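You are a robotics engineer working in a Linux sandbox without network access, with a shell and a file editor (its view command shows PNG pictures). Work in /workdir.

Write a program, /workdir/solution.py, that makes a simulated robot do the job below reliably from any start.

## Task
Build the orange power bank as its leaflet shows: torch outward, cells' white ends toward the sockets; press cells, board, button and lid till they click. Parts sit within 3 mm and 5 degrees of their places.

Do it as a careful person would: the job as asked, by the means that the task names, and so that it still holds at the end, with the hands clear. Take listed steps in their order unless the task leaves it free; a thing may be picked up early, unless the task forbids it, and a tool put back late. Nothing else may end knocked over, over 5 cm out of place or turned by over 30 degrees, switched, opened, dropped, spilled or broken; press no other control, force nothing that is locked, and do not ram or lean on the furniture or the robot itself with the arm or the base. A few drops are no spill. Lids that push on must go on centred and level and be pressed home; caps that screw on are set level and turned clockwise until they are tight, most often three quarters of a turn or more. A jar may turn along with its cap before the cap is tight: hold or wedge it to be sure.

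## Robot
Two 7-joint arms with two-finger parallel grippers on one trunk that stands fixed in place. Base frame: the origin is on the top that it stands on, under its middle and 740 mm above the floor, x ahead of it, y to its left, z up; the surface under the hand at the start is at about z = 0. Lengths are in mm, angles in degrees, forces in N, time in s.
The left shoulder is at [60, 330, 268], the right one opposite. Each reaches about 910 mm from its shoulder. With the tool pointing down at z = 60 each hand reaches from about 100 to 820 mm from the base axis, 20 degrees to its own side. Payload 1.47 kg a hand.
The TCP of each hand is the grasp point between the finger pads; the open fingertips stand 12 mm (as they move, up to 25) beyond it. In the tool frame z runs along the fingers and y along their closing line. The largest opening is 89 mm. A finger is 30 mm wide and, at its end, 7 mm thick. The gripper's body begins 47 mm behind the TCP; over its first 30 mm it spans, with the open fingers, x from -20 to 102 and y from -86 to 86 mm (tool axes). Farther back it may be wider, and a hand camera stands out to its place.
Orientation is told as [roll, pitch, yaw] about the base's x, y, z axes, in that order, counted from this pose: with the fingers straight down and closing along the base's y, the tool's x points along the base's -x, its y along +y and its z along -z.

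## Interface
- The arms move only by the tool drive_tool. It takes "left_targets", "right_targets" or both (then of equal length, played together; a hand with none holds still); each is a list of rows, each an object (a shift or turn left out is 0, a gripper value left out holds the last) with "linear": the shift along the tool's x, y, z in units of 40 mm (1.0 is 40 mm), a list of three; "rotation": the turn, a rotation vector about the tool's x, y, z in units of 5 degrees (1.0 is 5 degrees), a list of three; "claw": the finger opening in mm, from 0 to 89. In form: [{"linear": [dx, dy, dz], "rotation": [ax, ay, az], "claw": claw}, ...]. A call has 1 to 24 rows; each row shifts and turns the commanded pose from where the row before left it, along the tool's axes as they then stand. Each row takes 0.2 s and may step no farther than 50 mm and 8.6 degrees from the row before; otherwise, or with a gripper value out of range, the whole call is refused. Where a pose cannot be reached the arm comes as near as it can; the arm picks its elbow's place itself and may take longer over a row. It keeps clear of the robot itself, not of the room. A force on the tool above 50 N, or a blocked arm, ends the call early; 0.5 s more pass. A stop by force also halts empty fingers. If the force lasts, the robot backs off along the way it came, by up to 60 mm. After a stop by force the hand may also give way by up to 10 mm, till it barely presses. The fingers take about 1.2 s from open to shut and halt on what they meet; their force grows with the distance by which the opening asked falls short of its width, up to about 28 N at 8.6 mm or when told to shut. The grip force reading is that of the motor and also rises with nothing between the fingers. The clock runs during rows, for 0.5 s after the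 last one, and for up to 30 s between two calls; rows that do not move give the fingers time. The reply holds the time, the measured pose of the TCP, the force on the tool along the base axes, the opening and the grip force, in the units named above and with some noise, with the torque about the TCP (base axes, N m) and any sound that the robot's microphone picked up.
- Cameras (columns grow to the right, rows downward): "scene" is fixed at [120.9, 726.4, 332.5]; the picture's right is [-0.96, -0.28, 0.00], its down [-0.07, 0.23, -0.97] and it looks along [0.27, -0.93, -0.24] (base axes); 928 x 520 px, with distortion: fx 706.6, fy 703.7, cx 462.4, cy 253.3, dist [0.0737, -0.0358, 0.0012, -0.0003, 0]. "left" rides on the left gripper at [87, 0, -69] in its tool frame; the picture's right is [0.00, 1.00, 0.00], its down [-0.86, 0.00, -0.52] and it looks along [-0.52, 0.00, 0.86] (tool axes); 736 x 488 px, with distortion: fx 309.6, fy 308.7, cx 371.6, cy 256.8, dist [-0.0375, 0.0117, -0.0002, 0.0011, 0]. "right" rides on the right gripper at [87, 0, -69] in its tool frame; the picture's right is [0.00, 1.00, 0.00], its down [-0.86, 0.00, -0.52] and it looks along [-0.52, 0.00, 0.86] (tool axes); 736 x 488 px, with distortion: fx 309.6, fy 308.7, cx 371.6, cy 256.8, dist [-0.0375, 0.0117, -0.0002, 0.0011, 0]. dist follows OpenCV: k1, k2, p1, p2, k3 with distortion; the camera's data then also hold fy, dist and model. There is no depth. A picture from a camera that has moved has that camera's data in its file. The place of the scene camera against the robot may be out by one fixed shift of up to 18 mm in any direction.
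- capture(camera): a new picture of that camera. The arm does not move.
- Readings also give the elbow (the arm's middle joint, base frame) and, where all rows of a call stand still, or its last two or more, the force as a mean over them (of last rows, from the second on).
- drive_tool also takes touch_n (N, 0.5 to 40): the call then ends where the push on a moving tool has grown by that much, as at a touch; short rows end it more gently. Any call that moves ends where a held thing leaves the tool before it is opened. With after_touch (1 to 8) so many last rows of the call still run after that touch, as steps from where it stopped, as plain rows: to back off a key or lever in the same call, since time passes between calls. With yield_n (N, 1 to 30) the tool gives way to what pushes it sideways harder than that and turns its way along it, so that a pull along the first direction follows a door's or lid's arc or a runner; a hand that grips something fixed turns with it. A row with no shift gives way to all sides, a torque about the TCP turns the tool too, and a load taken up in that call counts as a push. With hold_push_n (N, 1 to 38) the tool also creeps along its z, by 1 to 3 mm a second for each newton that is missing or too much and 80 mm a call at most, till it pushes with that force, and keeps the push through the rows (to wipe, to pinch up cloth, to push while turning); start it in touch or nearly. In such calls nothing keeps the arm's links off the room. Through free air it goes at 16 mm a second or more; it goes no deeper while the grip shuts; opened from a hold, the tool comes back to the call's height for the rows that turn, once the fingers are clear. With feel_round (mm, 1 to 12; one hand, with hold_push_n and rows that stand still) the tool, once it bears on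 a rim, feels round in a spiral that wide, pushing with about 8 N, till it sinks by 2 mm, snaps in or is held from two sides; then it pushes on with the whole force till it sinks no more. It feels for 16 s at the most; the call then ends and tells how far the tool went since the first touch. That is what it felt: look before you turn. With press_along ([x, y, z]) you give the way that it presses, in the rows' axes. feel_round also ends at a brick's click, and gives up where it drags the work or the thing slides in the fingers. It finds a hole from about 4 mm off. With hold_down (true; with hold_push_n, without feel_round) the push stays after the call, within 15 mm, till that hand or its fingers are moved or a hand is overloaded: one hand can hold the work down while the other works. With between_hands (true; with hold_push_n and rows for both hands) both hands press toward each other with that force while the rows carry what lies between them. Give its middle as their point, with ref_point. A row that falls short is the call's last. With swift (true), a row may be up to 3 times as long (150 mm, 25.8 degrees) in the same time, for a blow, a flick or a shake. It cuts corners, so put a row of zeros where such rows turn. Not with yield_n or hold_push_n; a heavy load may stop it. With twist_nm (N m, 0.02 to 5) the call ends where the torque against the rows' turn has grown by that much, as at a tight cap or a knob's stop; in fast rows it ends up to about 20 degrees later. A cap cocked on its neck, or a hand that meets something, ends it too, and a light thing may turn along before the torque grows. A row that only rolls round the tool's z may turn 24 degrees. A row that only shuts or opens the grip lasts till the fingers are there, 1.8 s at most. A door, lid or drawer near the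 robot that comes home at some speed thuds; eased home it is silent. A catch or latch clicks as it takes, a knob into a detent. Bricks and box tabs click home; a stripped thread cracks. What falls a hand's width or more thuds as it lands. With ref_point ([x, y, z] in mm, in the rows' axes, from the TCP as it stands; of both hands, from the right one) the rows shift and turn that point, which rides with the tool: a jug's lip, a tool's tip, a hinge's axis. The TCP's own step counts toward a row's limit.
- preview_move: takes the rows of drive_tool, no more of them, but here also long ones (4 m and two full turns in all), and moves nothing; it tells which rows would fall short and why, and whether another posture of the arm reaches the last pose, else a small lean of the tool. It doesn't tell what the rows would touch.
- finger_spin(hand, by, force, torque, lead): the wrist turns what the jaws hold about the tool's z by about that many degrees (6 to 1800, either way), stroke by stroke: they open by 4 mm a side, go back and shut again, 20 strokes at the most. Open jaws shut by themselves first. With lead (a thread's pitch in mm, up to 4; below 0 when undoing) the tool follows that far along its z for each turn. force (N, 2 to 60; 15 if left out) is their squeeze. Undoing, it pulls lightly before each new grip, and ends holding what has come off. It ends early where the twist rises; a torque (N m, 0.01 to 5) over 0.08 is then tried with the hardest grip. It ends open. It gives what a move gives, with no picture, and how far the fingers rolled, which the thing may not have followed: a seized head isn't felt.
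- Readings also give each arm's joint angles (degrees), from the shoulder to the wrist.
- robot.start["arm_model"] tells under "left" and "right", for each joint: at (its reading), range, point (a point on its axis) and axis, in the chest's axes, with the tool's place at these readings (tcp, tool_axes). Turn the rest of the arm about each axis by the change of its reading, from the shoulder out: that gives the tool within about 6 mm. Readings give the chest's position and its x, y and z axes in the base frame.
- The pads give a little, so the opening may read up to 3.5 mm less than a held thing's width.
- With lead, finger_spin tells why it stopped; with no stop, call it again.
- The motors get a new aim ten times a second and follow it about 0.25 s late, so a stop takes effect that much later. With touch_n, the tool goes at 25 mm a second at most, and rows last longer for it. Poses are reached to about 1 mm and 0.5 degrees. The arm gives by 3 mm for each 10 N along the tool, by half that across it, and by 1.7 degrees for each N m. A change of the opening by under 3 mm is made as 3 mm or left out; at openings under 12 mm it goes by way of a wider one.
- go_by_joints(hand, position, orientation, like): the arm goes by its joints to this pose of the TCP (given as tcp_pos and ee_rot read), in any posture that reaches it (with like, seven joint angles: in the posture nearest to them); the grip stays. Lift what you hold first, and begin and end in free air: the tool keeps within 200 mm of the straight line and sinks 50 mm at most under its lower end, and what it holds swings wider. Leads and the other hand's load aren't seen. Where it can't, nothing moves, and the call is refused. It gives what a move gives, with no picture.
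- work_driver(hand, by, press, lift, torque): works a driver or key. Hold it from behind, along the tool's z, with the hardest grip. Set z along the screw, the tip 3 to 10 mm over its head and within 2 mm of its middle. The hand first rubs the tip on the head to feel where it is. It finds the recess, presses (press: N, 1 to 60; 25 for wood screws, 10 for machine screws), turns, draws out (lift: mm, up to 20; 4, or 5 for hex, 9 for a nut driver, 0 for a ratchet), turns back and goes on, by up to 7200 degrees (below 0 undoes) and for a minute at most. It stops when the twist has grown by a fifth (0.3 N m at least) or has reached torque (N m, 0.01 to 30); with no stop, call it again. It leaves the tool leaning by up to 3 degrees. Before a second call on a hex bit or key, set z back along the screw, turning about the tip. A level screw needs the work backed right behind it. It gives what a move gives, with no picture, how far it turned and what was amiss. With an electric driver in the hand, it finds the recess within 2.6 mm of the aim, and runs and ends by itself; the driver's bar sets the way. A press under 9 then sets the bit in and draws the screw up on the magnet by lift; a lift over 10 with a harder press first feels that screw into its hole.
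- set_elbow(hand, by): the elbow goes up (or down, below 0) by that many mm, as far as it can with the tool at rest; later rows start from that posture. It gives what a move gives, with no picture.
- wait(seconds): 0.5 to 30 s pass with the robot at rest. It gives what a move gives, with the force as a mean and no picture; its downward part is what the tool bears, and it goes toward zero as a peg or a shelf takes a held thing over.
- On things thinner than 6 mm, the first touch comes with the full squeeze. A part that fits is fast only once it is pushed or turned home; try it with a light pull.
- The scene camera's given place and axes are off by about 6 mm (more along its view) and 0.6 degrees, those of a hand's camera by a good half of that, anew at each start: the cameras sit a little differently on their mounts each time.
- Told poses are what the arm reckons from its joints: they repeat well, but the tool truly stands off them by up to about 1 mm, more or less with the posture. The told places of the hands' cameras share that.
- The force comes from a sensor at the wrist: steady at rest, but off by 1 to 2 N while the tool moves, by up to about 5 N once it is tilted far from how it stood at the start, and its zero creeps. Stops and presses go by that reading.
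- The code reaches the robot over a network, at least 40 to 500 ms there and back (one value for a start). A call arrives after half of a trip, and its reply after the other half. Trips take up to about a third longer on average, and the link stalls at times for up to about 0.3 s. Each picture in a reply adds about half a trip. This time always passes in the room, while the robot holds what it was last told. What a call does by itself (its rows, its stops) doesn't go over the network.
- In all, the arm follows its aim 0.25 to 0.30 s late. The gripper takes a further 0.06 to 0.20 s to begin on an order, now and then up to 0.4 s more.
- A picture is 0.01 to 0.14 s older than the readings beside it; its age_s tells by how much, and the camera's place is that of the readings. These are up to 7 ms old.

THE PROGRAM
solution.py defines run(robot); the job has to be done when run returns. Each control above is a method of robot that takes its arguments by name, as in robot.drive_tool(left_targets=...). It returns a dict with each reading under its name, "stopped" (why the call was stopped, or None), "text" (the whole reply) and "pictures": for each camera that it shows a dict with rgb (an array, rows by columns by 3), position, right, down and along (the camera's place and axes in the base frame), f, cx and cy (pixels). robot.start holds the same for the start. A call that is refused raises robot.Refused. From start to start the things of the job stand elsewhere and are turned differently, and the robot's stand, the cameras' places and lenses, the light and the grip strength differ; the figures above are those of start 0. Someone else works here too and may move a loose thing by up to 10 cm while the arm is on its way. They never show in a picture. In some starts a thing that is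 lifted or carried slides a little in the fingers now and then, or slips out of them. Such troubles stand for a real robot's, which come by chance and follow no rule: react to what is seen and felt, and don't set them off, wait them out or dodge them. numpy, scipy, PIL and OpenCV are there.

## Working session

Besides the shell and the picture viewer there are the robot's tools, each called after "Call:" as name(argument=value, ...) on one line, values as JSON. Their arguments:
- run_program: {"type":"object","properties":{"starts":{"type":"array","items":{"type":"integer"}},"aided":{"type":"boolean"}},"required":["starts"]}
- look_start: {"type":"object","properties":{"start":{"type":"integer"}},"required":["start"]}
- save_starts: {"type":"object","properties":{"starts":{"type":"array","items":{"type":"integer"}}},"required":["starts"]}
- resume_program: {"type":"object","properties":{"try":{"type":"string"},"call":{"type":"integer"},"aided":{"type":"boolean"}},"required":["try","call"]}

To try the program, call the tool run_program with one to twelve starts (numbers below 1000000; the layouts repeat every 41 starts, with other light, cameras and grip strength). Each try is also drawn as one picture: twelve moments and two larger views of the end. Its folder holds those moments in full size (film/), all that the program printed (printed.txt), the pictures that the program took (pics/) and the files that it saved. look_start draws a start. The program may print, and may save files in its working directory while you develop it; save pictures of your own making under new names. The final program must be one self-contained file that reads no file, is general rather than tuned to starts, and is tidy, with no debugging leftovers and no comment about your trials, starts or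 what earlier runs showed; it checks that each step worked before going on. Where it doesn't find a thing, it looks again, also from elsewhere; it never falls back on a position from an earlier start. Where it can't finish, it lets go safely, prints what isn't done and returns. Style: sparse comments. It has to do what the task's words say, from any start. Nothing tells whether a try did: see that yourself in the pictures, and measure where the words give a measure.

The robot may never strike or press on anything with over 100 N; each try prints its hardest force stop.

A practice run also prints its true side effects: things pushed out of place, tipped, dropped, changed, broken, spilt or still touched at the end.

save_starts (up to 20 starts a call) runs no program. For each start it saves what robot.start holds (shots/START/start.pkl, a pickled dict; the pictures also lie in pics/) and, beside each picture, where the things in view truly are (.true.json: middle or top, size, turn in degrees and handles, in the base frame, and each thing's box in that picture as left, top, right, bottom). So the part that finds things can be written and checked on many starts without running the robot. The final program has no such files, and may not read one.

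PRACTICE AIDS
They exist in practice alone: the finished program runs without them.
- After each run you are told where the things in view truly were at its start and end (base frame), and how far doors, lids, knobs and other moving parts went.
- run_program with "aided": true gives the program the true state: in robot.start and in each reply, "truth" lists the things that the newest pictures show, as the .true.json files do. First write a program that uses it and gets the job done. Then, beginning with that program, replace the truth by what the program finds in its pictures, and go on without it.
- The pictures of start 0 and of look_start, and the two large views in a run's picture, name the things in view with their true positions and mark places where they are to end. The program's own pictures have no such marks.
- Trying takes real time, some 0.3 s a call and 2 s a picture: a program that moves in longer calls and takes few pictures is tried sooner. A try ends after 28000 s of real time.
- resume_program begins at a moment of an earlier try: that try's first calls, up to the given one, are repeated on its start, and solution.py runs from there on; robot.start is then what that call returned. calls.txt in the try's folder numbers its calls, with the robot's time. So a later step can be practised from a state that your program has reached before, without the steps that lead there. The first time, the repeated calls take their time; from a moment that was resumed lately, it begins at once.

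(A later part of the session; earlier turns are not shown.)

View /tmp/a.png

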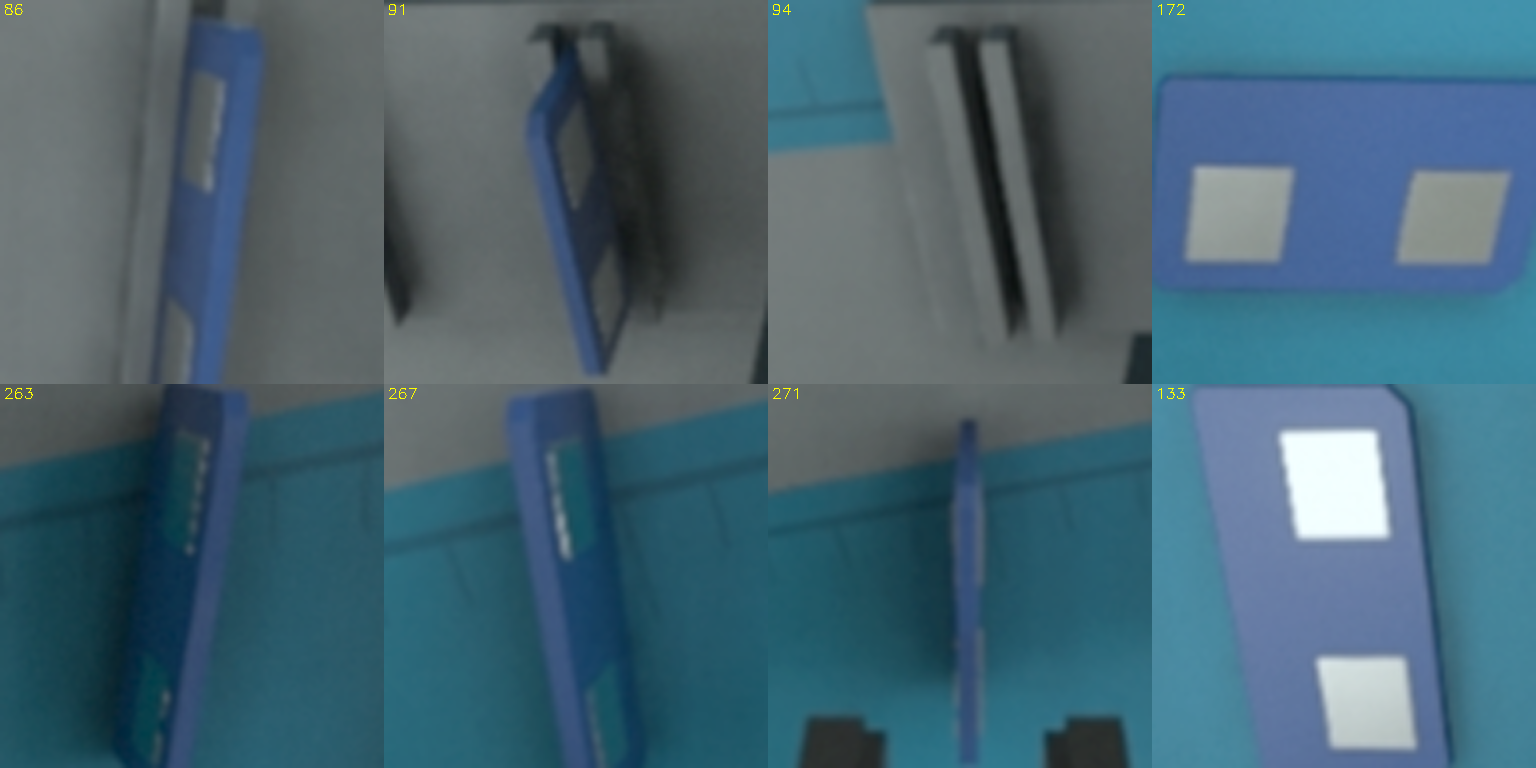

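```bash
cd /workdir; cat dev/endcheck.py; cat > dev/last.py <<'E'
import sys,glob,cv2,numpy as np
rows=[]
for run in sys.argv[1:]:
    fs=[f for f in sorted(glob.glob('/workdir/runs/%s/pics/*.png'%run),key=lambda f:int(f.split('/')[-1].split('_')[0])) if 'scene' not in f]
    ims=[]
    for f in (fs[-8],fs[-5],fs[-4],fs[-1]):
        im=cv2.resize(cv2.imread(f),(390,259),interpolation=cv2.INTER_AREA); cv2.putText(im,run[4:]+' '+f.split('/')[-1][:-4],(3,13),0,.45,(0,255,255)); ims.append(im)
    rows.append(np.hstack(ims))
cv2.imwrite('/tmp/a.png',np.vstack(rows))
E
python3 dev/last.py 075_start25 075_start26 075_start27 075_start28
```

```text
# endcheck.py run : true places of all parts in the shell's frame, at the last pictures that show them
exec(open('/workdir/dev/lib.py').read())
NM={'torch plate':'torch plate','contact plate':'contact plate','socket plate':'socket plate','battery cell':'cell','red power board':'board','push button':'button','grey foam pad':'pad','bank lid':'lid'}
for d in sorted(glob.glob('/workdir/runs/%s_*'%sys.argv[1]),key=lambda d:int(d.split('start')[-1])):
    m=pickle.load(open(d+'/meta.pkl','rb')); res={}
    for k in sorted(m):
        T=m[k]['truth']; sh=[t for t in T if 'bank shell' in t['name']]
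        if not sh: continue
        S=flat(*sh[0]['centre'][:2],0,sh[0]['yaw'])
        for i,(kind,seat) in enumerate(STEPS[:-1]):
            c=[t for t in T if any(n in t['name'] and v==kind for n,v in NM.items())]
            for t in c:
                p=apply(inv(S@seat),t['centre'])
                if norm(p[:2])<10: res[i]=(max(abs(p[0]),0),abs(p[1]),abs(wrap(t['yaw']-sh[0]['yaw'],{'pad':180,'button':1}.get(kind,360))),t['tilt'] if kind!='cell' else 0,max(m)-k)
    print(d.split('/')[-1],' '.join('%s %.1f/%.0f%s'%(STEPS[i][0][:2],np.hypot(*r[:2]),max(r[2],r[3]),'(old %d)'%r[4] if r[4]>25 else '') for i,r in sorted(res.items())),'MISSING' if len(res)<11 else '')
```

View /tmp/a.png

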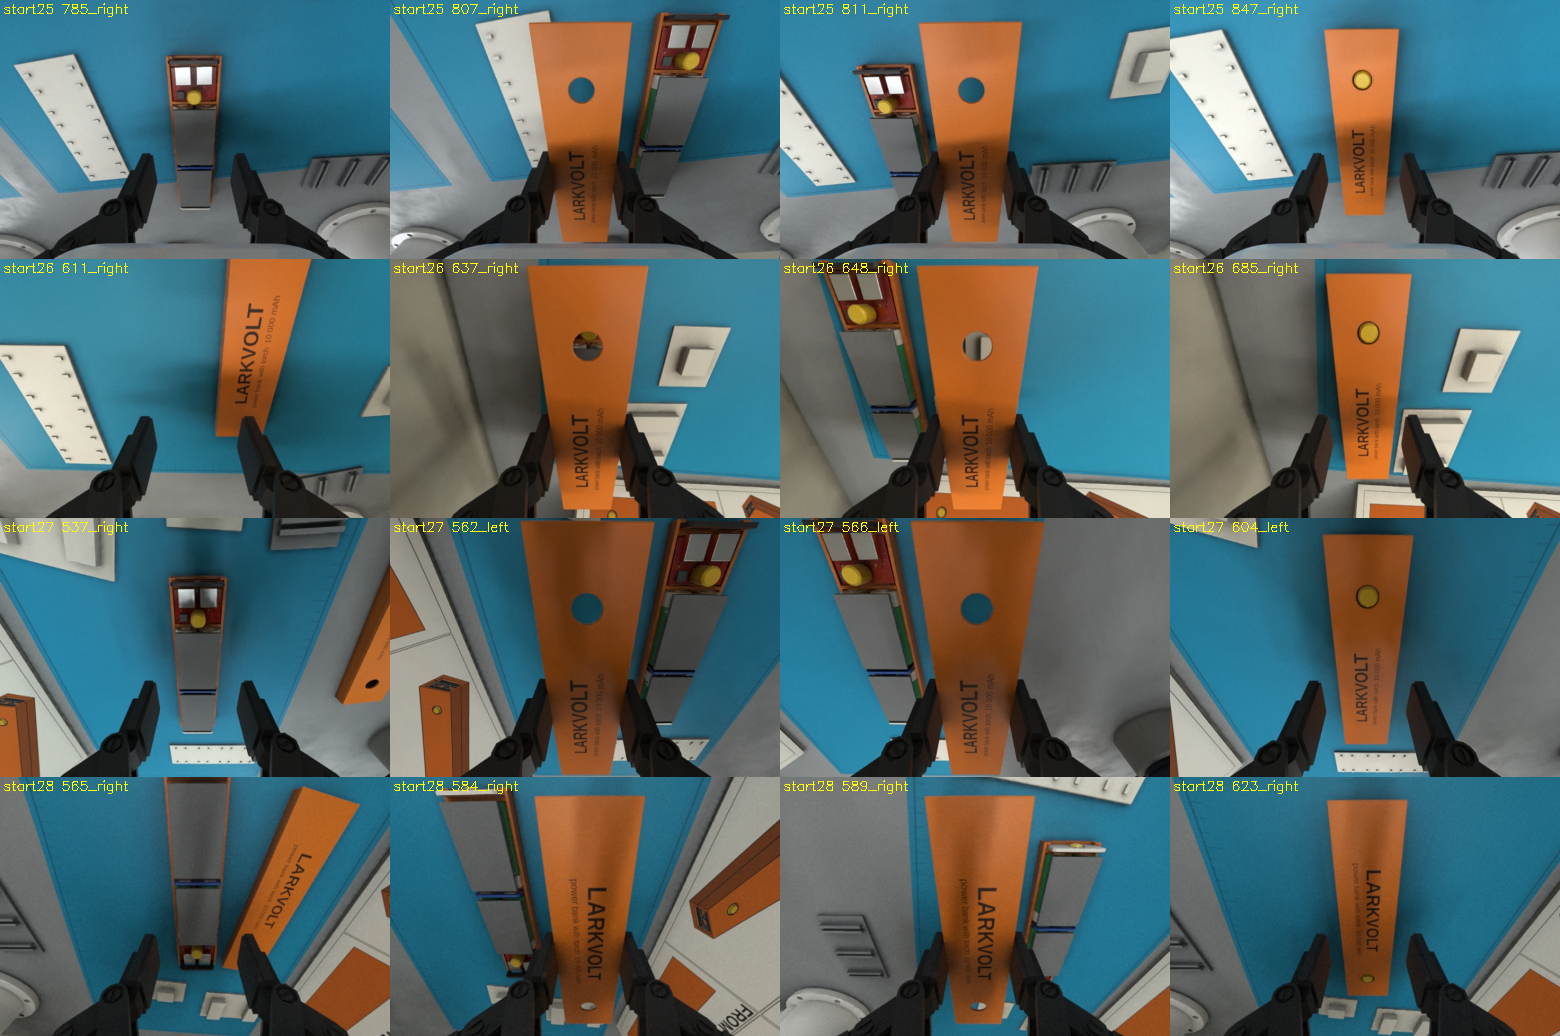

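Call:
run_program(starts=[29,30,31,32,33,34], aided=false)

```text
start 29: the program ran to its end; ended at 998 s after 311 calls; force stops 0; side effects: none; picture: runs/076_start29/film.png
truly, at the start (base frame, mm): orange bank shell middle [263.0, -376.0, 6.0], turned -93.0 degrees; white torch plate middle [67.0, -430.0, 15.0], turned -81.0 degrees; blue contact plate middle [74.0, -467.0, 15.0], turned -81.0 degrees; black socket plate middle [80.0, -505.0, 15.0], turned -81.0 degrees; grey foam pad middle [363.0, -544.0, 15.0], turned -92.0 degrees; grey foam pad middle [425.0, -547.0, 15.0], turned -92.0 degrees; green battery cell middle [171.0, -316.0, 9.0], turned 106.0 degrees; green battery cell middle [398.0, -113.0, 9.0], turned 77.0 degrees; green battery cell middle [166.0, -443.0, 9.0], turned -6.0 degrees; green battery cell middle [389.0, -206.0, 9.0], turned 26.0 degrees; red power board middle [248.0, -529.0, 17.0], turned -85.0 degrees; yellow push button middle [357.0, -659.0, 7.0], turned -92.0 degrees; orange bank lid middle [388.0, -396.0, 7.0], turned -86.0 degrees; grey plate rest middle [74.0, -467.0, 5.0], turned -81.0 degrees; white cell rest middle [255.0, -205.0, 3.0], turned -90.0 degrees; power board rest middle [248.0, -529.0, 7.0], turned -85.0 degrees
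truly, at the end (base frame, mm): orange bank shell middle [263.0, -376.0, 6.0], turned -93.0 degrees; white torch plate middle [67.0, -430.0, 15.0], turned -81.0 degrees; blue contact plate middle [74.0, -467.0, 15.0], turned -81.0 degrees; black socket plate middle [80.0, -505.0, 15.0], turned -81.0 degrees; grey foam pad middle [363.0, -544.0, 15.0], turned -92.0 degrees; grey foam pad middle [425.0, -547.0, 15.0], turned -92.0 degrees; green battery cell middle [171.0, -316.0, 9.0], turned 106.0 degrees; green battery cell middle [166.0, -443.0, 9.0], turned -6.0 degrees; green battery cell middle [389.0, -206.0, 9.0], turned 26.0 degrees; red power board middle [248.0, -529.0, 17.0], turned -85.0 degrees; yellow push button middle [357.0, -659.0, 7.0], turned -92.0 degrees; orange bank lid middle [388.0, -396.0, 7.0], turned -86.0 degrees; red scrap tray middle [330.0, 355.0, 10.0], turned -90.0 degrees; leaflet middle [569.0, 200.0, 133.0], turned -90.0 degrees; port board rest middle [215.0, 335.0, 7.0], turned -90.0 degrees; purple back cover middle [275.0, 200.0, 35.0], turned -90.0 degrees
Not finished: the torch plate cannot be brought to its place. Still to do: fit the torch plate, fit the contact plate, fit the socket plate, fit the cell, fit the cell, fit the cell, fit the cell, fit the board, fit the button, fit the pad, fit the pad, fit the lid, settle the plates.

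start 30: the program ran to its end; ended at 785 s after 539 calls; force stops 0; side effects: none; picture: runs/076_start30/film.png
truly, at the start (base frame, mm): orange bank shell middle [221.0, -97.0, 6.0], turned -178.0 degrees; white torch plate middle [262.0, -261.0, 15.0], turned -96.0 degrees; blue contact plate middle [258.0, -298.0, 15.0], turned -96.0 degrees; black socket plate middle [254.0, -336.0, 15.0], turned -96.0 degrees; grey foam pad middle [339.0, -382.0, 15.0], turned -89.0 degrees; grey foam pad middle [401.0, -381.0, 15.0], turned -89.0 degrees; green battery cell middle [324.0, -163.0, 9.0], turned 154.0 degrees; green battery cell middle [158.0, -17.0, 9.0], turned 80.0 degrees; green battery cell middle [431.0, -193.0, 9.0], turned 28.0 degrees; green battery cell middle [174.0, 78.0, 9.0], turned -173.0 degrees; red power board middle [221.0, -174.0, 17.0], turned -95.0 degrees; yellow push button middle [204.0, -288.0, 7.0], turned -85.0 degrees; orange bank lid middle [427.0, -21.0, 7.0], turned 90.0 degrees; leaflet middle [615.0, -127.0, 133.0], turned -89.0 degrees; white cell rest middle [305.0, 45.0, 3.0], turned -90.0 degrees; foam pad rest middle [370.0, -381.0, 7.0], turned -89.0 degrees
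truly, at the end (base frame, mm): orange bank shell middle [217.0, -94.0, 6.0], turned -177.0 degrees; white torch plate middle [307.0, -90.0, 14.0], turned -177.0 degrees; blue contact plate middle [234.0, -93.0, 14.0], turned -177.0 degrees; black socket plate middle [127.0, -99.0, 14.0], turned -177.0 degrees; grey foam pad middle [272.0, -91.0, 23.0], turned -178.0 degrees; green battery cell middle [269.0, -81.0, 12.0], turned -177.0 degrees; green battery cell middle [198.0, -106.0, 12.0], turned -177.0 degrees; green battery cell middle [271.0, -103.0, 12.0], turned -177.0 degrees; green battery cell middle [197.0, -84.0, 12.0], turned -177.0 degrees; red power board middle [146.0, -98.0, 14.0], turned -176.0 degrees; yellow push button middle [154.0, -97.0, 21.0], turned 37.0 degrees; orange bank lid middle [217.0, -94.0, 20.0], turned -177.0 degrees; leaflet middle [619.0, 450.0, 133.0], turned -90.0 degrees
The power bank is built.

start 31: the program ran to its end; ended at 734 s after 561 calls; force stops 0; side effects: none; picture: runs/076_start31/film.png
truly, at the start (base frame, mm): orange bank shell middle [261.0, -124.0, 6.0], turned 8.0 degrees; white torch plate middle [168.0, -225.0, 15.0], turned -65.0 degrees; blue contact plate middle [184.0, -259.0, 15.0], turned -65.0 degrees; black socket plate middle [200.0, -293.0, 15.0], turned -65.0 degrees; grey foam pad middle [416.0, -322.0, 15.0], turned -96.0 degrees; grey foam pad middle [478.0, -328.0, 15.0], turned -96.0 degrees; green battery cell middle [171.0, 11.0, 9.0], turned -97.0 degrees; green battery cell middle [474.0, -72.0, 9.0], turned -86.0 degrees; green battery cell middle [349.0, 140.0, 9.0], turned 26.0 degrees; green battery cell middle [187.0, 109.0, 9.0], turned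 -169.0 degrees; red power board middle [324.0, -254.0, 17.0], turned -67.0 degrees; yellow push button middle [208.0, -413.0, 7.0], turned 122.0 degrees; orange bank lid middle [414.0, -131.0, 7.0], turned -86.0 degrees; foam pad rest middle [447.0, -325.0, 7.0], turned -96.0 degrees; power board rest middle [324.0, -253.0, 7.0], turned -67.0 degrees; leaflet middle [621.0, -139.0, 133.0], turned -92.0 degrees
truly, at the end (base frame, mm): orange bank shell middle [262.0, -124.0, 6.0], turned 8.0 degrees; white torch plate middle [172.0, -136.0, 14.0], turned 8.0 degrees; blue contact plate middle [245.0, -127.0, 14.0], turned 8.0 degrees; grey foam pad middle [209.0, -131.0, 23.0], turned -172.0 degrees; green battery cell middle [210.0, -142.0, 12.0], turned 8.0 degrees; green battery cell middle [279.0, -111.0, 12.0], turned 8.0 degrees; green battery cell middle [207.0, -120.0, 12.0], turned 8.0 degrees; green battery cell middle [282.0, -133.0, 12.0], turned 8.0 degrees; yellow push button middle [324.0, -116.0, 21.0], turned 30.0 degrees; orange bank lid middle [262.0, -124.0, 20.0], turned 8.0 degrees; leaflet middle [619.0, 450.0, 133.0], turned -90.0 degrees
The power bank is built.

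start 32: the program ran to its end; ended at 1544 s after 860 calls; force stops 0; side effects: none; picture: runs/076_start32/film.png
truly, at the start (base frame, mm): orange bank shell middle [157.0, -481.0, 6.0], turned 4.0 degrees; white torch plate middle [207.0, -559.0, 15.0], turned -122.0 degrees; blue contact plate middle [187.0, -592.0, 15.0], turned -122.0 degrees; black socket plate middle [167.0, -624.0, 15.0], turned -122.0 degrees; grey foam pad middle [420.0, -640.0, 15.0], turned -88.0 degrees; grey foam pad middle [482.0, -637.0, 15.0], turned -88.0 degrees; green battery cell middle [225.0, -317.0, 9.0], turned -101.0 degrees; green battery cell middle [476.0, -84.0, 9.0], turned -19.0 degrees; green battery cell middle [331.0, -365.0, 9.0], turned 175.0 degrees; green battery cell middle [135.0, -245.0, 9.0], turned 176.0 degrees; red power board middle [322.0, -500.0, 17.0], turned -113.0 degrees; yellow push button middle [355.0, -560.0, 7.0], turned -155.0 degrees; orange bank lid middle [447.0, -421.0, 7.0], turned -115.0 degrees; leaflet middle [619.0, 150.0, 133.0], turned -90.0 degrees; white cell rest middle [370.0, -214.0, 3.0], turned -110.0 degrees; purple back cover middle [325.0, 150.0, 35.0], turned -90.0 degrees
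truly, at the end (base frame, mm): orange bank shell middle [218.0, -397.0, 6.0], turned 64.0 degrees; black socket plate middle [258.0, -316.0, 14.0], turned 64.0 degrees; red power board middle [250.0, -333.0, 14.0], turned 65.0 degrees; yellow push button middle [246.0, -340.0, 21.0], turned 13.0 degrees; orange bank lid middle [218.0, -397.0, 20.0], turned 64.0 degrees
The power bank is built.

start 33: the program ran to its end; ended at 836 s after 613 calls; force stops 0; side effects: none; picture: runs/076_start33/film.png
truly, at the start (base frame, mm): orange bank shell middle [290.0, -123.0, 6.0], turned 3.0 degrees; white torch plate middle [243.0, -253.0, 15.0], turned -83.0 degrees; blue contact plate middle [248.0, -290.0, 15.0], turned -83.0 degrees; black socket plate middle [253.0, -328.0, 15.0], turned -83.0 degrees; grey foam pad middle [362.0, -376.0, 15.0], turned -111.0 degrees; grey foam pad middle [420.0, -398.0, 15.0], turned -111.0 degrees; green battery cell middle [171.0, 29.0, 13.0], turned 36.0 degrees; green battery cell middle [314.0, -15.0, 9.0], turned 173.0 degrees; green battery cell middle [146.0, 137.0, 9.0], turned -30.0 degrees; green battery cell middle [270.0, 132.0, 9.0], turned -14.0 degrees; red power board middle [330.0, -213.0, 17.0], turned -79.0 degrees; yellow push button middle [251.0, -429.0, 7.0], turned -139.0 degrees; orange bank lid middle [464.0, -152.0, 7.0], turned -82.0 degrees; foam pad rest middle [391.0, -387.0, 7.0], turned -111.0 degrees; leaflet middle [623.0, -227.0, 133.0], turned -91.0 degrees; power board rest middle [330.0, -212.0, 7.0], turned -79.0 degrees
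truly, at the end (base frame, mm): orange bank shell middle [292.0, -121.0, 6.0], turned 3.0 degrees; white torch plate middle [202.0, -125.0, 14.0], turned 3.0 degrees; blue contact plate middle [276.0, -121.0, 14.0], turned 3.0 degrees; black socket plate middle [383.0, -117.0, 14.0], turned 3.0 degrees; grey foam pad middle [313.0, -120.0, 23.0], turned 2.0 degrees; green battery cell middle [240.0, -134.0, 12.0], turned 3.0 degrees; green battery cell middle [239.0, -112.0, 12.0], turned 3.0 degrees; green battery cell middle [312.0, -131.0, 12.0], turned 3.0 degrees; green battery cell middle [311.0, -109.0, 12.0], turned 3.0 degrees; red power board middle [364.0, -117.0, 14.0], turned 4.0 degrees; yellow push button middle [355.0, -118.0, 21.0], turned -178.0 degrees; orange bank lid middle [292.0, -121.0, 20.0], turned 3.0 degrees; leaflet middle [619.0, 450.0, 133.0], turned -90.0 degrees
The power bank is built.

start 34: the program ran to its end; ended at 678 s after 528 calls; force stops 0; side effects: none; picture: runs/076_start34/film.png
truly, at the start (base frame, mm): orange bank shell middle [266.0, -66.0, 6.0], turned 6.0 degrees; white torch plate middle [242.0, -177.0, 15.0], turned -80.0 degrees; blue contact plate middle [249.0, -214.0, 15.0], turned -80.0 degrees; black socket plate middle [255.0, -252.0, 15.0], turned -80.0 degrees; grey foam pad middle [309.0, -378.0, 15.0], turned -91.0 degrees; grey foam pad middle [371.0, -379.0, 15.0], turned -91.0 degrees; green battery cell middle [297.0, 42.0, 13.0], turned 134.0 degrees; green battery cell middle [164.0, 116.0, 9.0], turned 10.0 degrees; green battery cell middle [155.0, -149.0, 9.0], turned 136.0 degrees; green battery cell middle [399.0, 82.0, 11.0], turned -163.0 degrees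; red power board middle [361.0, -248.0, 17.0], turned -90.0 degrees; yellow push button middle [375.0, -170.0, 7.0], turned 58.0 degrees; orange bank lid middle [444.0, -184.0, 7.0], turned -94.0 degrees; power board rest middle [361.0, -247.0, 7.0], turned -90.0 degrees; white cell rest middle [301.0, 55.0, 3.0], turned -77.0 degrees; leaflet middle [619.0, -130.0, 133.0], turned -90.0 degrees
truly, at the end (base frame, mm): orange bank shell middle [272.0, -66.0, 6.0], turned 7.0 degrees; white torch plate middle [183.0, -77.0, 14.0], turned 7.0 degrees; blue contact plate middle [256.0, -68.0, 14.0], turned 7.0 degrees; grey foam pad middle [219.0, -72.0, 23.0], turned -174.0 degrees; green battery cell middle [290.0, -53.0, 12.0], turned 7.0 degrees; green battery cell middle [292.0, -75.0, 12.0], turned 7.0 degrees; green battery cell middle [218.0, -61.0, 12.0], turned 7.0 degrees; green battery cell middle [220.0, -83.0, 12.0], turned 7.0 degrees; yellow push button middle [335.0, -59.0, 21.0], turned 63.0 degrees; orange bank lid middle [272.0, -66.0, 20.0], turned 7.0 degrees; leaflet middle [619.0, 450.0, 133.0], turned -90.0 degrees
The power bank is built.
```

```bash
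cd /workdir && ls && ls runs | tail -30 && wc -l solution.py src/*.py && cmp solution.py runs/076_start30/solution.py && echo same
```

```text
__pycache__
dev
final.sh
mk.sh
pics
runs
shots
solution.py
src
start0
070_start172
070_start173
070_start174
070_start175
070_start176
070_start177
070_start178
071_start20
071_start21
071_start22
071_start23
071_start24
072_start23
073_start179
073_start183
073_start214
073_start64
074_start179
074_start220
074_start64
075_start25
075_start26
075_start27
075_start28
076_start29
076_start30
076_start31
076_start32
076_start33
076_start34
  2208 solution.py
   390 src/a_kin.py
   142 src/b_arms.py
   286 src/c_see.py
   249 src/d_parts.py
   309 src/e_find.py
   849 src/f_job.py
    11 src/g_run.py
  4444 total
same
```

```bash
cd /workdir && cat src/a_kin.py src/b_arms.py
```

```text
import collections
import contextlib
import copy
import functools
import heapq
import itertools

import cv2
import numpy as np
from scipy import ndimage
from scipy.spatial.transform import Rotation

HANDS = ("left", "right")
UP = np.array([0.0, 0.0, 1.0])
TOOL_DOWN = np.diag([-1.0, 1.0, -1.0])


class Trouble(Exception):
    """A step did not work out."""


class Barred(Trouble):
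    """The arm cannot get there in the way that was planned."""


class Missing(Trouble):
    """Things are not where they were last seen."""


class Stuck(Trouble):
    """The part does not go in as it is held."""


class Slipped(Trouble):
    """What the hand held has left it."""

    def __init__(self, part, pose):
        super().__init__("the %s slipped out of the fingers" % part)
        self.part, self.pose = part, pose


# ---------------------------------------------------------------- geometry

def turn_about(axis, degrees):
    a = np.radians(degrees)
    i, j = (axis + 1) % 3, (axis + 2) % 3
    out = np.zeros(np.shape(a) + (3, 3))
    out[..., axis, axis] = 1
    out[..., i, i] = out[..., j, j] = np.cos(a)
    out[..., j, i] = np.sin(a)
    out[..., i, j] = -np.sin(a)
    return out


def frame(pos=(0, 0, 0), rot=None):
    out = np.eye(4)
    out[:3, 3] = pos
    if rot is not None:
        out[:3, :3] = rot
    return out


def flat(x, y, z=0.0, yaw=0.0):
    return frame((x, y, z), turn_about(2, yaw))


def down(x, y, z, yaw=0.0):
    return frame((x, y, z), turn_about(2, yaw) @ TOOL_DOWN)


def twist(v):
    return frame(v[:3], Rotation.from_rotvec(v[3:], degrees=True).as_matrix())


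def untwist(T):
    return np.r_[T[:3, 3], Rotation.from_matrix(T[:3, :3]).as_rotvec(degrees=True)]


def inv(T):
    return frame(-T[:3, :3].T @ T[:3, 3], T[:3, :3].T)


def apply(T, points):
    return np.asarray(points, float) @ T[:3, :3].T + T[:3, 3]


def raised(T, dz):
    return frame((0, 0, dz)) @ T


def yaw_of(T):
    return np.degrees(np.arctan2(T[1, 0], T[0, 0]))


def tilt_of(T):
    return np.degrees(np.arccos(np.clip(T[2, 2], -1, 1)))


def wrap(degrees, period=360.0):
    return (degrees + period / 2) % period - period / 2


def norm(v):
    return np.linalg.norm(v, axis=-1)


def unit(v):
    return v / (norm(v)[..., None] + 1e-12)


# ---------------------------------------------------------------- arm model

LIMITS = np.array([[-175, 175], [-116, 118], [-175, 175], [-3, 181], [-175, 175], [-95, 178], [-175, 175]], float)
SHOULDER = {"left": np.array([60.0, 330, 268]), "right": np.array([60.0, -330, 268])}
SIGNS = {"left": np.array([-1.0, 1, -1, 1, -1, 1, -1]), "right": np.ones(7)}
UPPER, FORE, WRIST = np.array([52.5, 0, 293]), np.array([-77.5, 0, 342.5]), np.array([-76, 0, 246.8])
FLANGE = np.diag([-1.0, -1.0, 1.0])
JOINT_WEIGHT = np.array([1.0, 1.0, 0.7, 0.7, 0.5, 0.5, 0.25])
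PARKED = {"left": np.array([-25.0, -15, 0, 115, 0, 80, -100]), "right": np.array([85.0, 14, -90, 48, 0, 100, -90])}

# Capsules (link, end, end, radius) of the right arm; the left one is its mirror image.
CAPSULES = [
    (0, (0, 0, -240), (0, 0, -130), 60), (0, (0, 0, -100), (0, 0, -90), 54), (1, (0, 0, -60), (0, 0, -5), 46), (1, (0, -5, 0), (0, 80, 0), 47),
    (2, (0, 82, 0), (0, 82, 110), 46), (2, (0, 60, 112), (0, 0, 112), 47), (2, (0, 0, 140), (0, 0, 170), 44),
    (3, (0, 0, 190), (30, 15, 260), 42), (3, (52, 15, 293), (52, -85, 293), 45),
    (4, (0, -85, 0), (-77, -85, 70), 43), (4, (-77, -60, 70), (-77, 0, 70), 42), (4, (-77, 0, 100), (-77, 0, 170), 40),
    (5, (0, 0, -150), (0, -55, -80), 36), (5, (0, -62, -50), (0, -62, 0), 36),
    (6, (0, -40, 0), (0, 15, 0), 38), (6, (-25, 0, 5), (-76, 0, -5), 41), (6, (-76, 0, 20), (-76, 0, 90), 40),
    (7, (0, -22, -125), (0, -22, -85), 35), (7, (0, 22, -125), (0, 22, -85), 35), (7, (0, -48, -75), (0, 48, -75), 22),
    (7, (87, 0, -72), (87, 0, -72), 21), (7, (40, 0, -112), (70, 0, -88), 10), (7, (-42, 0, -115), (-42, 0, -115), 24)]


def _balls():
    rows = []
    for link, a, b, radius in CAPSULES:
        count = 1 + int(np.ceil(norm(np.subtract(b, a)) / 32))
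        rows += [(link, *p, radius) for p in np.linspace(a, b, count)]
    return np.array(rows)


BALLS = _balls()


def forward(hand, q):
    """Each link's rotation and origin; the last are the tool's."""
    a = np.asarray(q, float) * SIGNS[hand]
    rots = [np.broadcast_to(np.eye(3), a.shape[:-1] + (3, 3))]
    for i in range(7):
        rots.append(rots[-1] @ turn_about(1 if i % 2 else 2, a[..., i]))
    rots[7] = rots[7] @ FLANGE
    shoulder = np.broadcast_to(SHOULDER[hand], a.shape[:-1] + (3,))
    elbow = shoulder + rots[3] @ UPPER
    wrist = elbow + rots[4] @ FORE
    return rots, [shoulder] * 4 + [elbow, wrist, wrist, wrist + rots[6] @ WRIST]


def tool_at(hand, q):
    rots, origins = forward(hand, q)
    return frame(origins[7], rots[7])


def postures(hand, T, step=2.0):
    """All joint sets that give the tool pose T, sampled along the last joint."""
    a7 = np.arange(-172, 172.1, step)
    R6 = T[:3, :3] @ FLANGE @ turn_about(2, -a7)
    reach = T[:3, 3] - R6 @ WRIST - SHOULDER[hand]
    c = (norm(reach) ** 2 - UPPER @ UPPER - FORE @ FORE) / (2 * norm(UPPER) * norm(FORE))
    ok = np.abs(c) < 1
    a7, R6, n = a7[ok], R6[ok], unit(reach[ok])
    a4 = np.degrees(np.arccos(c[ok]) + np.arctan2(UPPER[0], UPPER[2]) - np.arctan2(FORE[0], FORE[2]))
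    bend = turn_about(1, a4)
    v = unit(UPPER + bend @ FORE)
    y = np.broadcast_to([0, 1.0, 0], v.shape)
    w = np.cross(v, y)
    k = (R6[:, :, 1] * n).sum(1)
    e1 = R6[:, :, 1] - k[:, None] * n
    cos = -(bend[:, :, 2] * v).sum(1) * k / ((bend[:, :, 2] * w).sum(1) * (norm(e1) + 1e-9))
    e1 = unit(e1)
    found = []
    for side in (1, -1):
        swivel = cos[:, None] * e1 + side * np.sqrt(np.clip(1 - cos ** 2, 0, 1))[:, None] * np.cross(n, e1)
        R3 = np.stack([n, np.cross(swivel, n), swivel], 2) @ np.stack([v, y, w], 1)
        M = np.swapaxes(R3 @ bend, 1, 2) @ R6
        a5, a6 = np.degrees([np.arctan2(-M[:, 0, 1], M[:, 1, 1]), np.arctan2(-M[:, 2, 0], M[:, 2, 2])])
        for s in (1, -1):
            a1, a2, a3 = np.degrees([np.arctan2(s * R3[:, 1, 2], s * R3[:, 0, 2]), s * np.arccos(np.clip(R3[:, 2, 2], -1, 1)),
                                     np.arctan2(s * R3[:, 2, 1], -s * R3[:, 2, 0])])
            found.append(np.stack([a1, a2, a3, a4, a5, a6, a7], 1)[np.abs(cos) < 1] * SIGNS[hand])
    Q = np.vstack(found)
    return Q[((Q > LIMITS[:, 0] + 2) & (Q < LIMITS[:, 1] - 2)).all(1)]


def follow(hand, Q, T):
    """Joint sets after the least joint motion from Q to the tool pose T, and whether each got there."""
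    Q = np.array(Q, float, ndmin=2)
    for _ in range(12):
        rots, origins = forward(hand, Q)
        miss = np.c_[T[:3, 3] - origins[7],
                     200 * Rotation.from_matrix(T[:3, :3] @ np.swapaxes(rots[7], 1, 2)).as_rotvec()]
        if norm(miss).max() < 0.05:
            break
        axes = np.stack([rots[i + 1][:, :, 1 if i % 2 else 2] * SIGNS[hand][i] for i in range(7)], 1)
        levers = origins[7][:, None] - np.stack(origins[1:], 1)
        J = np.concatenate([np.cross(axes, levers), 200 * axes], 2)
        stride = miss * np.minimum(1, 50 / (norm(miss) + 1e-9))[:, None]
        Q += np.degrees(J @ np.linalg.solve(np.swapaxes(J, 1, 2) @ J + 25 * np.eye(6), stride[..., None]))[..., 0]
    return Q, (norm(miss) < 1) & ((Q > LIMITS[:, 0] + 1.5) & (Q < LIMITS[:, 1] - 1.5)).all(1)


def body(hand, Q, extra=()):
    """Centres of the arm's balls, their radii and links; extra balls (x, y, z, r) ride on the tool."""
    rots, origins = forward(hand, np.array(Q, float, ndmin=2))
    balls = BALLS * [1, 1, 1 if hand == "right" else -1, 1, 1]
    if len(extra):
        balls = np.vstack([balls, np.c_[np.full(len(extra), 7), extra]])
    links = balls[:, 0].astype(int)
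    centres = np.concatenate([origins[i][:, None] + balls[links == i, 1:4] @ np.swapaxes(rots[i], 1, 2)
                              for i in range(8)], 1)
    return centres, balls[:, 4], links


def finger_balls(opening):
    half = opening / 2
    balls = ((0, half + 22, -55, 20), (0, half + 10, -25, 17), (0, half + 4, -2, 12), (-9, half + 2, 17, 7), (9, half + 2, 17, 7))
    return [(x, s * y, z, r) for s in (-1, 1) for x, y, z, r in balls]


def gaps(a, ra, b, rb):
    square = (a ** 2).sum(-1)[..., :, None] + (b ** 2).sum(-1)[..., None, :] - 2 * a @ np.swapaxes(b, -1, -2)
    return np.sqrt(np.maximum(square, 0)) - ra[:, None] - rb


class Room:
    """The bench as the arms have to mind it, placed by the far right corner of the work mat."""

    MAST = np.array([(0, 0, z, 20 + z / 60) for z in range(120, 900, 30)] + [(0, 0, 25, 52), (0, 0, 62, 42), (0, 0, 900, 100)]
                    + [(x, y, 97, 15) for x in range(-100, 60, 26) for y in (-13, 13)], float)

    def __init__(self, corner):
        self.front, self.mat_right = corner
        self.wall = self.mat_right - 73
        self.left = self.mat_right + 690

    def clearance(self, hand, Q, other_q, extra=()):
        P, radii, links = body(hand, Q, extra)
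        x, y, z = P[..., 0], P[..., 1], P[..., 2]
        leaflet = np.maximum(0.87 * (self.front + 14 - x) + 0.49 * z, z - 268)
        neighbours = np.maximum(self.left - y, z - 70)
        room = np.minimum.reduce([y - self.wall, leaflet, self.front + 230 - x, neighbours]) - radii - 14 * (links < 7)
        arm = (links > 1) & (np.arange(len(links)) < len(BALLS))
        worst = np.minimum(room[:, links > 1].min(1), (z - radii - 12 * (links < 7))[:, arm].min(1) - 10)
        other = HANDS[hand == "left"]
        fixed, fixed_radii = self.MAST[:, :3], self.MAST[:, 3]
        if other_q is not None:
            O, other_radii, _ = body(other, other_q, finger_balls(89))
            fixed, fixed_radii = np.vstack([fixed, O[0]]), np.r_[fixed_radii, other_radii]
        moving = links > 1
        radii = radii + 7 * (links < 7) * moving
        worst = np.minimum(worst, gaps(P[:, moving], radii[moving], fixed, fixed_radii).min((1, 2)) - 2)
        near, far = links < 3, links > 4
        worst = np.minimum(worst, gaps(P[:, far], radii[far], P[:, near], radii[near]).min((1, 2)) - 3)
        near, far = (links == 3) | (links == 4), links == 7
        return np.minimum(worst, gaps(P[:, far], radii[far], P[:, near], radii[near]).min((1, 2)) + 7)


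def strain(Q):
    """How awkward postures are: near limits, near singular, wrist turned over, elbow low or shoulder turned backward."""
    edge = np.minimum(Q - LIMITS[:, 0], LIMITS[:, 1] - Q)
    return (2 * np.clip(14 - edge, 0, None).sum(-1) + 2 * np.clip(30 - np.abs(Q[..., 5]), 0, None)
            + 2 * np.clip(45 - Q[..., 3], 0, None) + 0.25 * np.abs(Q[..., 4]) + 0.05 * np.abs(Q[..., 2])
            + 0.5 * np.clip(np.abs(Q[..., 1]) - 60, 0, None) + np.clip(-90 - Q[..., 0], 0, None))


def choose_posture(room, hand, poses, other_q, extra=(), near=None, step=2.0):
    """Best (cost, joint sets) for a chain of poses, the later ones reached by straight rows."""
    Q = postures(hand, poses[0], step)
    if not len(Q):
        return np.inf, None
    chain, cost, alive = [], np.zeros(len(Q)), np.ones(len(Q), bool)
    if near is not None:
        cost += 0.12 * norm((Q - near) * JOINT_WEIGHT)
    for T in poses:
        if chain:
            Q, alive = follow(hand, Q, T)
        gap = room.clearance(hand, Q, other_q, extra)
        cost = cost + (strain(Q) + 0.06 * np.clip(45 - gap, 0, None) ** 2) / len(poses)
        alive &= (gap > 5) & (Q[:, 3] > 39)
        if not alive.any():
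            return np.inf, None
        chain, cost, Q = [c[alive] for c in chain + [Q]], cost[alive], Q[alive]
    best = np.argmin(cost)
    return cost[best], [c[best] for c in chain]


def lowest(hand, Q, extra):
    centres, radii, links = body(hand, Q, extra)
    return (centres[..., 2] - radii)[:, links == 7].min(1)


def shortest_way(nodes, surcharge):
    """The cheapest chain from the first node to the second; a stretch is priced only when its turn comes."""
    N = np.array(nodes)
    length = norm((N[:, None] - N) * JOINT_WEIGHT) + 12
    done, heap, checks = {}, [(0.0, 0.0, 0, None, True)], 0
    while heap and 1 not in done and checks < 1500:
        _, cost, i, parent, checked = heapq.heappop(heap)
        if i in done:
            continue
        if not checked:
            checks += 1
            cost += surcharge(N[parent], N[i])
            if np.isfinite(cost):
                heapq.heappush(heap, (cost + 1.5 * length[i, 1] * (i != 1), cost, i, parent, True))
            continue
        done[i] = parent
        for j in range(len(N)):
            if j not in done:
                total = cost + length[i, j]
                heapq.heappush(heap, (total + 1.5 * length[j, 1] * (j != 1), total, j, i, False))
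    way, i = [], 1 if 1 in done else None
    while i is not None:
        way.append(N[i])
        i = done[i]
    return way[::-1]


def way_out(hand, q, clearance):
    """The joint set after the shift that draws the tool and its load out of a tight corner; q itself if there is none."""
    for _ in range(12):
        if clearance(q)[0] > 3:
            break
        steps = [follow(hand, q, frame(10 * way) @ tool_at(hand, q)) for way in np.vstack([np.eye(3), -np.eye(3)[:2]])]
        best = max((Q[0] for Q, reached in steps if reached[0]), key=lambda p: clearance(p)[0], default=q)
        if clearance(best)[0] < clearance(q)[0] + 3:
            break
        q = best
    return q


def find_way(room, hand, first, last, other_q, extra, rng, trail, barred):
    """Joint sets from first to last, with clear joint-straight stretches between them. The trail is where the arm has been."""
    def clearance(Q):
        return room.clearance(hand, Q, other_q, extra)

    def search(nodes, tight):
        """Less room than usual will do near the tight joint sets."""
        def surcharge(a, b):
            Q = np.linspace(a, b, 3 + int(norm((b - a) * JOINT_WEIGHT) / 2))
            if any(norm(a - p) < 3 and norm(b - q) < 3 for p, q in barred) or lowest(hand, Q, extra).min() < floor:
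                return np.inf
            need = np.minimum(16, (tight_gaps - 2 + 0.25 * norm((Q[:, None] - tight) * JOINT_WEIGHT)).min(1))
            if (clearance(Q[::6]) < need[::6]).any() or (clearance(Q) < need).any():
                return np.inf
            rots, origins = forward(hand, Q)
            return 150 * max(0, rots[7][:, 2, 2].max() + 0.9) + max(0, -origins[7][:, 0].min())

        tight_gaps = clearance(tight)
        return shortest_way(nodes, surcharge)

    def scatter(spread):
        lifted = [follow(hand, q, raised(tool_at(hand, q), part * spread)) for q in ends for part in (0.5, 2, 4)]
        mix = rng.uniform(0, 1, (1500, 7)) * 0.4 + rng.uniform(-0.1, 0.7, (1500, 1))
        Q = np.clip(start + mix * (goal - start) + rng.normal(0, spread * 0.5, (1500, 7)), LIMITS[:, 0] + 4, LIMITS[:, 1] - 4)
        rots, origins = forward(hand, Q)
        ok = (origins[7][:, 2] > 100) & (origins[7][:, 2] < 750) & (origins[7][:, 0] > -420)
        Q = Q[ok][np.argsort(rots[7][ok, 2, 2] + rng.uniform(0, spread / 100, ok.sum()))][:300]
        return [q[0] for q, reached in lifted if reached[0]] + list(Q[clearance(Q) > 25][:70])

    start, goal = ends = [way_out(hand, q, clearance) for q in (first, last)]
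    floor = min(34, lowest(hand, ends, extra).min() - 3)
    nodes, way = ends, search(ends, ends)
    for spread in (25, 45, 70, 100):
        if not way:
            nodes = nodes + scatter(spread)
            way = search(nodes, ends)
        if not way and spread == 25:
            known = ends + [q for q in trail if clearance(q)[0] > 4]
            way = search(known, known)
    return way and [first] * (start is not first) + way + [last] * (goal is not last)


def in_stretches(hand, a, b):
    """Splits a joint-straight move until the tool keeps near a straight line, and tilts little, in each piece."""
    rots, origins = forward(hand, np.linspace(a, b, 13))
    path, axes = origins[7], rots[7][:, :, 2]
    stray = norm(path - np.linspace(path[0], path[-1], 13)).max()
    if stray < 120 and path[:, 2].min() > min(path[0, 2], path[-1, 2]) - 25 and (axes @ axes[0]).min() > 0.8:
        return [b]
    return in_stretches(hand, a, (a + b) / 2) + in_stretches(hand, (a + b) / 2, b)



# ---------------------------------------------------------------- moving

def other(hand):
    return HANDS[hand == "left"]


class Arms:
    """Moves one hand at a time and keeps the newest readings."""

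    def __init__(self, robot):
        self.robot, self.room = robot, None
        self.state = robot.start
        self.rng = np.random.default_rng(0)
        self.aim = {hand: self.pose(hand) for hand in HANDS}
        self.trail = {hand: collections.deque(maxlen=40) for hand in HANDS}
        self.load = None
        self.clicks = 0

    def pose(self, hand):
        rot = Rotation.from_euler("xyz", self.state[hand + "_ee_rot"], degrees=True).as_matrix()
        return frame(self.state[hand + "_tcp_pos"], rot @ TOOL_DOWN)

    def joints(self, hand):
        return np.array(self.state[hand + "_joint angles"], float)

    def width(self, hand):
        return self.state[hand + "_width"]

    def force(self, hand):
        return np.array(self.state[hand + "_ft_force"], float)

    def bulk(self, hand):
        return finger_balls(self.width(hand)) + (self.load.balls() if self.load and self.load.hand == hand else [])

    def read(self, reply):
        self.state = reply
        self.clicks += sum(line.count("snap") + line.count("click") for line in reply["text"].splitlines() if "heard" in line)
        if self.load and self.load.gone(self.width(self.load.hand), reply[self.load.hand + "_grasp_force"]):
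            load, self.load = self.load, None
            self.aim[load.hand] = self.pose(load.hand)
            raise Slipped(load.thing.part, self.aim[load.hand] @ load.offset)

    def drive(self, hand, rows, **options):
        """Plays rows; returns why they were stopped, if they were."""
        for i in range(0, len(rows), 24):
            self.read(self.robot.drive_tool(**{hand + "_targets": rows[i:i + 24]}, **options))
            if self.state["stopped"]:
                self.aim[hand] = self.pose(hand)
                break
            for row in rows[i:i + 24]:
                self.aim[hand] = self.aim[hand] @ twist(np.r_[40 * np.array(row.get("linear", (0, 0, 0))),
                                                              5 * np.array(row.get("rotation", (0, 0, 0)))])
        return self.state["stopped"]

    def rows(self, start, goal, stride):
        shift = goal[:3, 3] - start[:3, 3]
        turn = untwist(inv(start) @ goal)[3:]
        count = max(1, int(np.ceil(max(norm(shift) / stride, norm(turn) / 6))))
        axes = [start[:3, :3] @ twist(np.r_[0, 0, 0, turn * i / count])[:3, :3] for i in range(count)]
        return [{"linear": (shift @ R / count / 40).tolist(), "rotation": (turn / count / 5).tolist()} for R in axes]

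    def line(self, hand, goal, stride=15.0, rest=0, **options):
        start = self.aim[hand]
        stopped = self.drive(hand, self.rows(start, goal, stride) + [{}] * rest, **options)
        if stopped and "row's line" in self.state["text"]:
            way = unit(goal[:3, 3] - start[:3, 3])
            self.aim[hand] = frame(way * (way @ (self.pose(hand) - start)[:3, 3])) @ start
        return stopped

    def open_line(self, hand, *goals):
        """Whether the arm can go straight to these poses in turn, clear of the room and of the robot."""
        Q, rows = self.joints(hand), []
        for start, goal in zip((self.aim[hand],) + goals, goals):
            step = untwist(inv(start) @ goal)
            for part in (0.34, 0.67, 1.0):
                Q, ok = follow(hand, Q, start @ twist(part * step))
                if not ok[0] or self.room.clearance(hand, Q, self.joints(other(hand)), self.bulk(hand))[0] < 2:
                    return False
            rows += self.rows(start, goal, 15.0)
        return "short" not in self.robot.preview_move(**{hand + "_targets": rows[:24]})["text"]

    def stray(self, hand, goal):
        """How far the tool stands beside a goal, along the tool's x and y."""
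        return (((self.pose(hand) - goal)[:3, 3] * [1, 1, 0]) @ goal[:3, :3])[:2]

    def rise(self, hand):
        """Lifts a low hand straight up into free air."""
        lack = 45 - lowest(hand, self.joints(hand), self.bulk(hand))[0]
        if lack > 12:
            self.line(hand, raised(self.aim[hand], lack), 6)

    def claw(self, hand, opening):
        if abs(self.width(hand) - opening) > 1.5:
            self.drive(hand, [{"claw": float(opening)}, {}, {}])

    def off(self, hand, q):
        """How far the forearm and the hand stand from where these joint angles would put them."""
        centres, _, links = body(hand, [self.joints(hand), q])
        return norm(centres[0] - centres[1])[links > 2].max()

    def travel(self, hand, goal):
        """Goes to a set of joint angles through free air."""
        barred, trail = [], self.trail[hand]
        for _ in range(6):
            if self.off(hand, goal) < 4:
                return
            way = find_way(self.room, hand, self.joints(hand), goal, self.joints(other(hand)), self.bulk(hand), self.rng, trail, barred)
            if not way:
                break
            for q in way:
                if all(norm((q - known) * JOINT_WEIGHT) > 3 for known in trail):
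                    trail.append(q)
            for a, b in zip(way, way[1:]):
                if not all(self.by_joints(hand, q) for q in in_stretches(hand, a, b)):
                    barred.append((a, b))
                    break
            else:
                return
        raise Barred("no clear way for the %s arm" % hand)

    def glide(self, hand, goal):
        """Goes to a nearby pose by the joints, since rows may swing the elbow. Tells whether it could."""
        Q, ok = follow(hand, self.joints(hand), goal)
        way = np.linspace(self.joints(hand), Q[0], 7)
        heights = lowest(hand, way, self.bulk(hand))
        return (ok[0] and Q[0, 3] > 20 and heights.min() > heights[0] - 6
                and self.room.clearance(hand, way[1:], self.joints(other(hand)), self.bulk(hand)).min() > 2
                and self.by_joints(hand, Q[0], 0))

    def by_joints(self, hand, q, splits=3):
        T = tool_at(hand, q)
        angles = Rotation.from_matrix(T[:3, :3] @ TOOL_DOWN).as_euler("xyz", degrees=True)
        try:
            self.read(self.robot.go_by_joints(hand=hand, position=T[:3, 3].tolist(), orientation=angles.tolist(), like=q.tolist()))
        except self.robot.Refused:
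            return splits > 0 and all(self.by_joints(hand, p, splits - 1) for p in ((self.joints(hand) + q) / 2, q))
        self.aim[hand] = self.pose(hand) if self.state["stopped"] else T
        return not self.state["stopped"] and (np.abs(self.joints(hand) - q).max() < 15 or self.off(hand, q) < 15)
```

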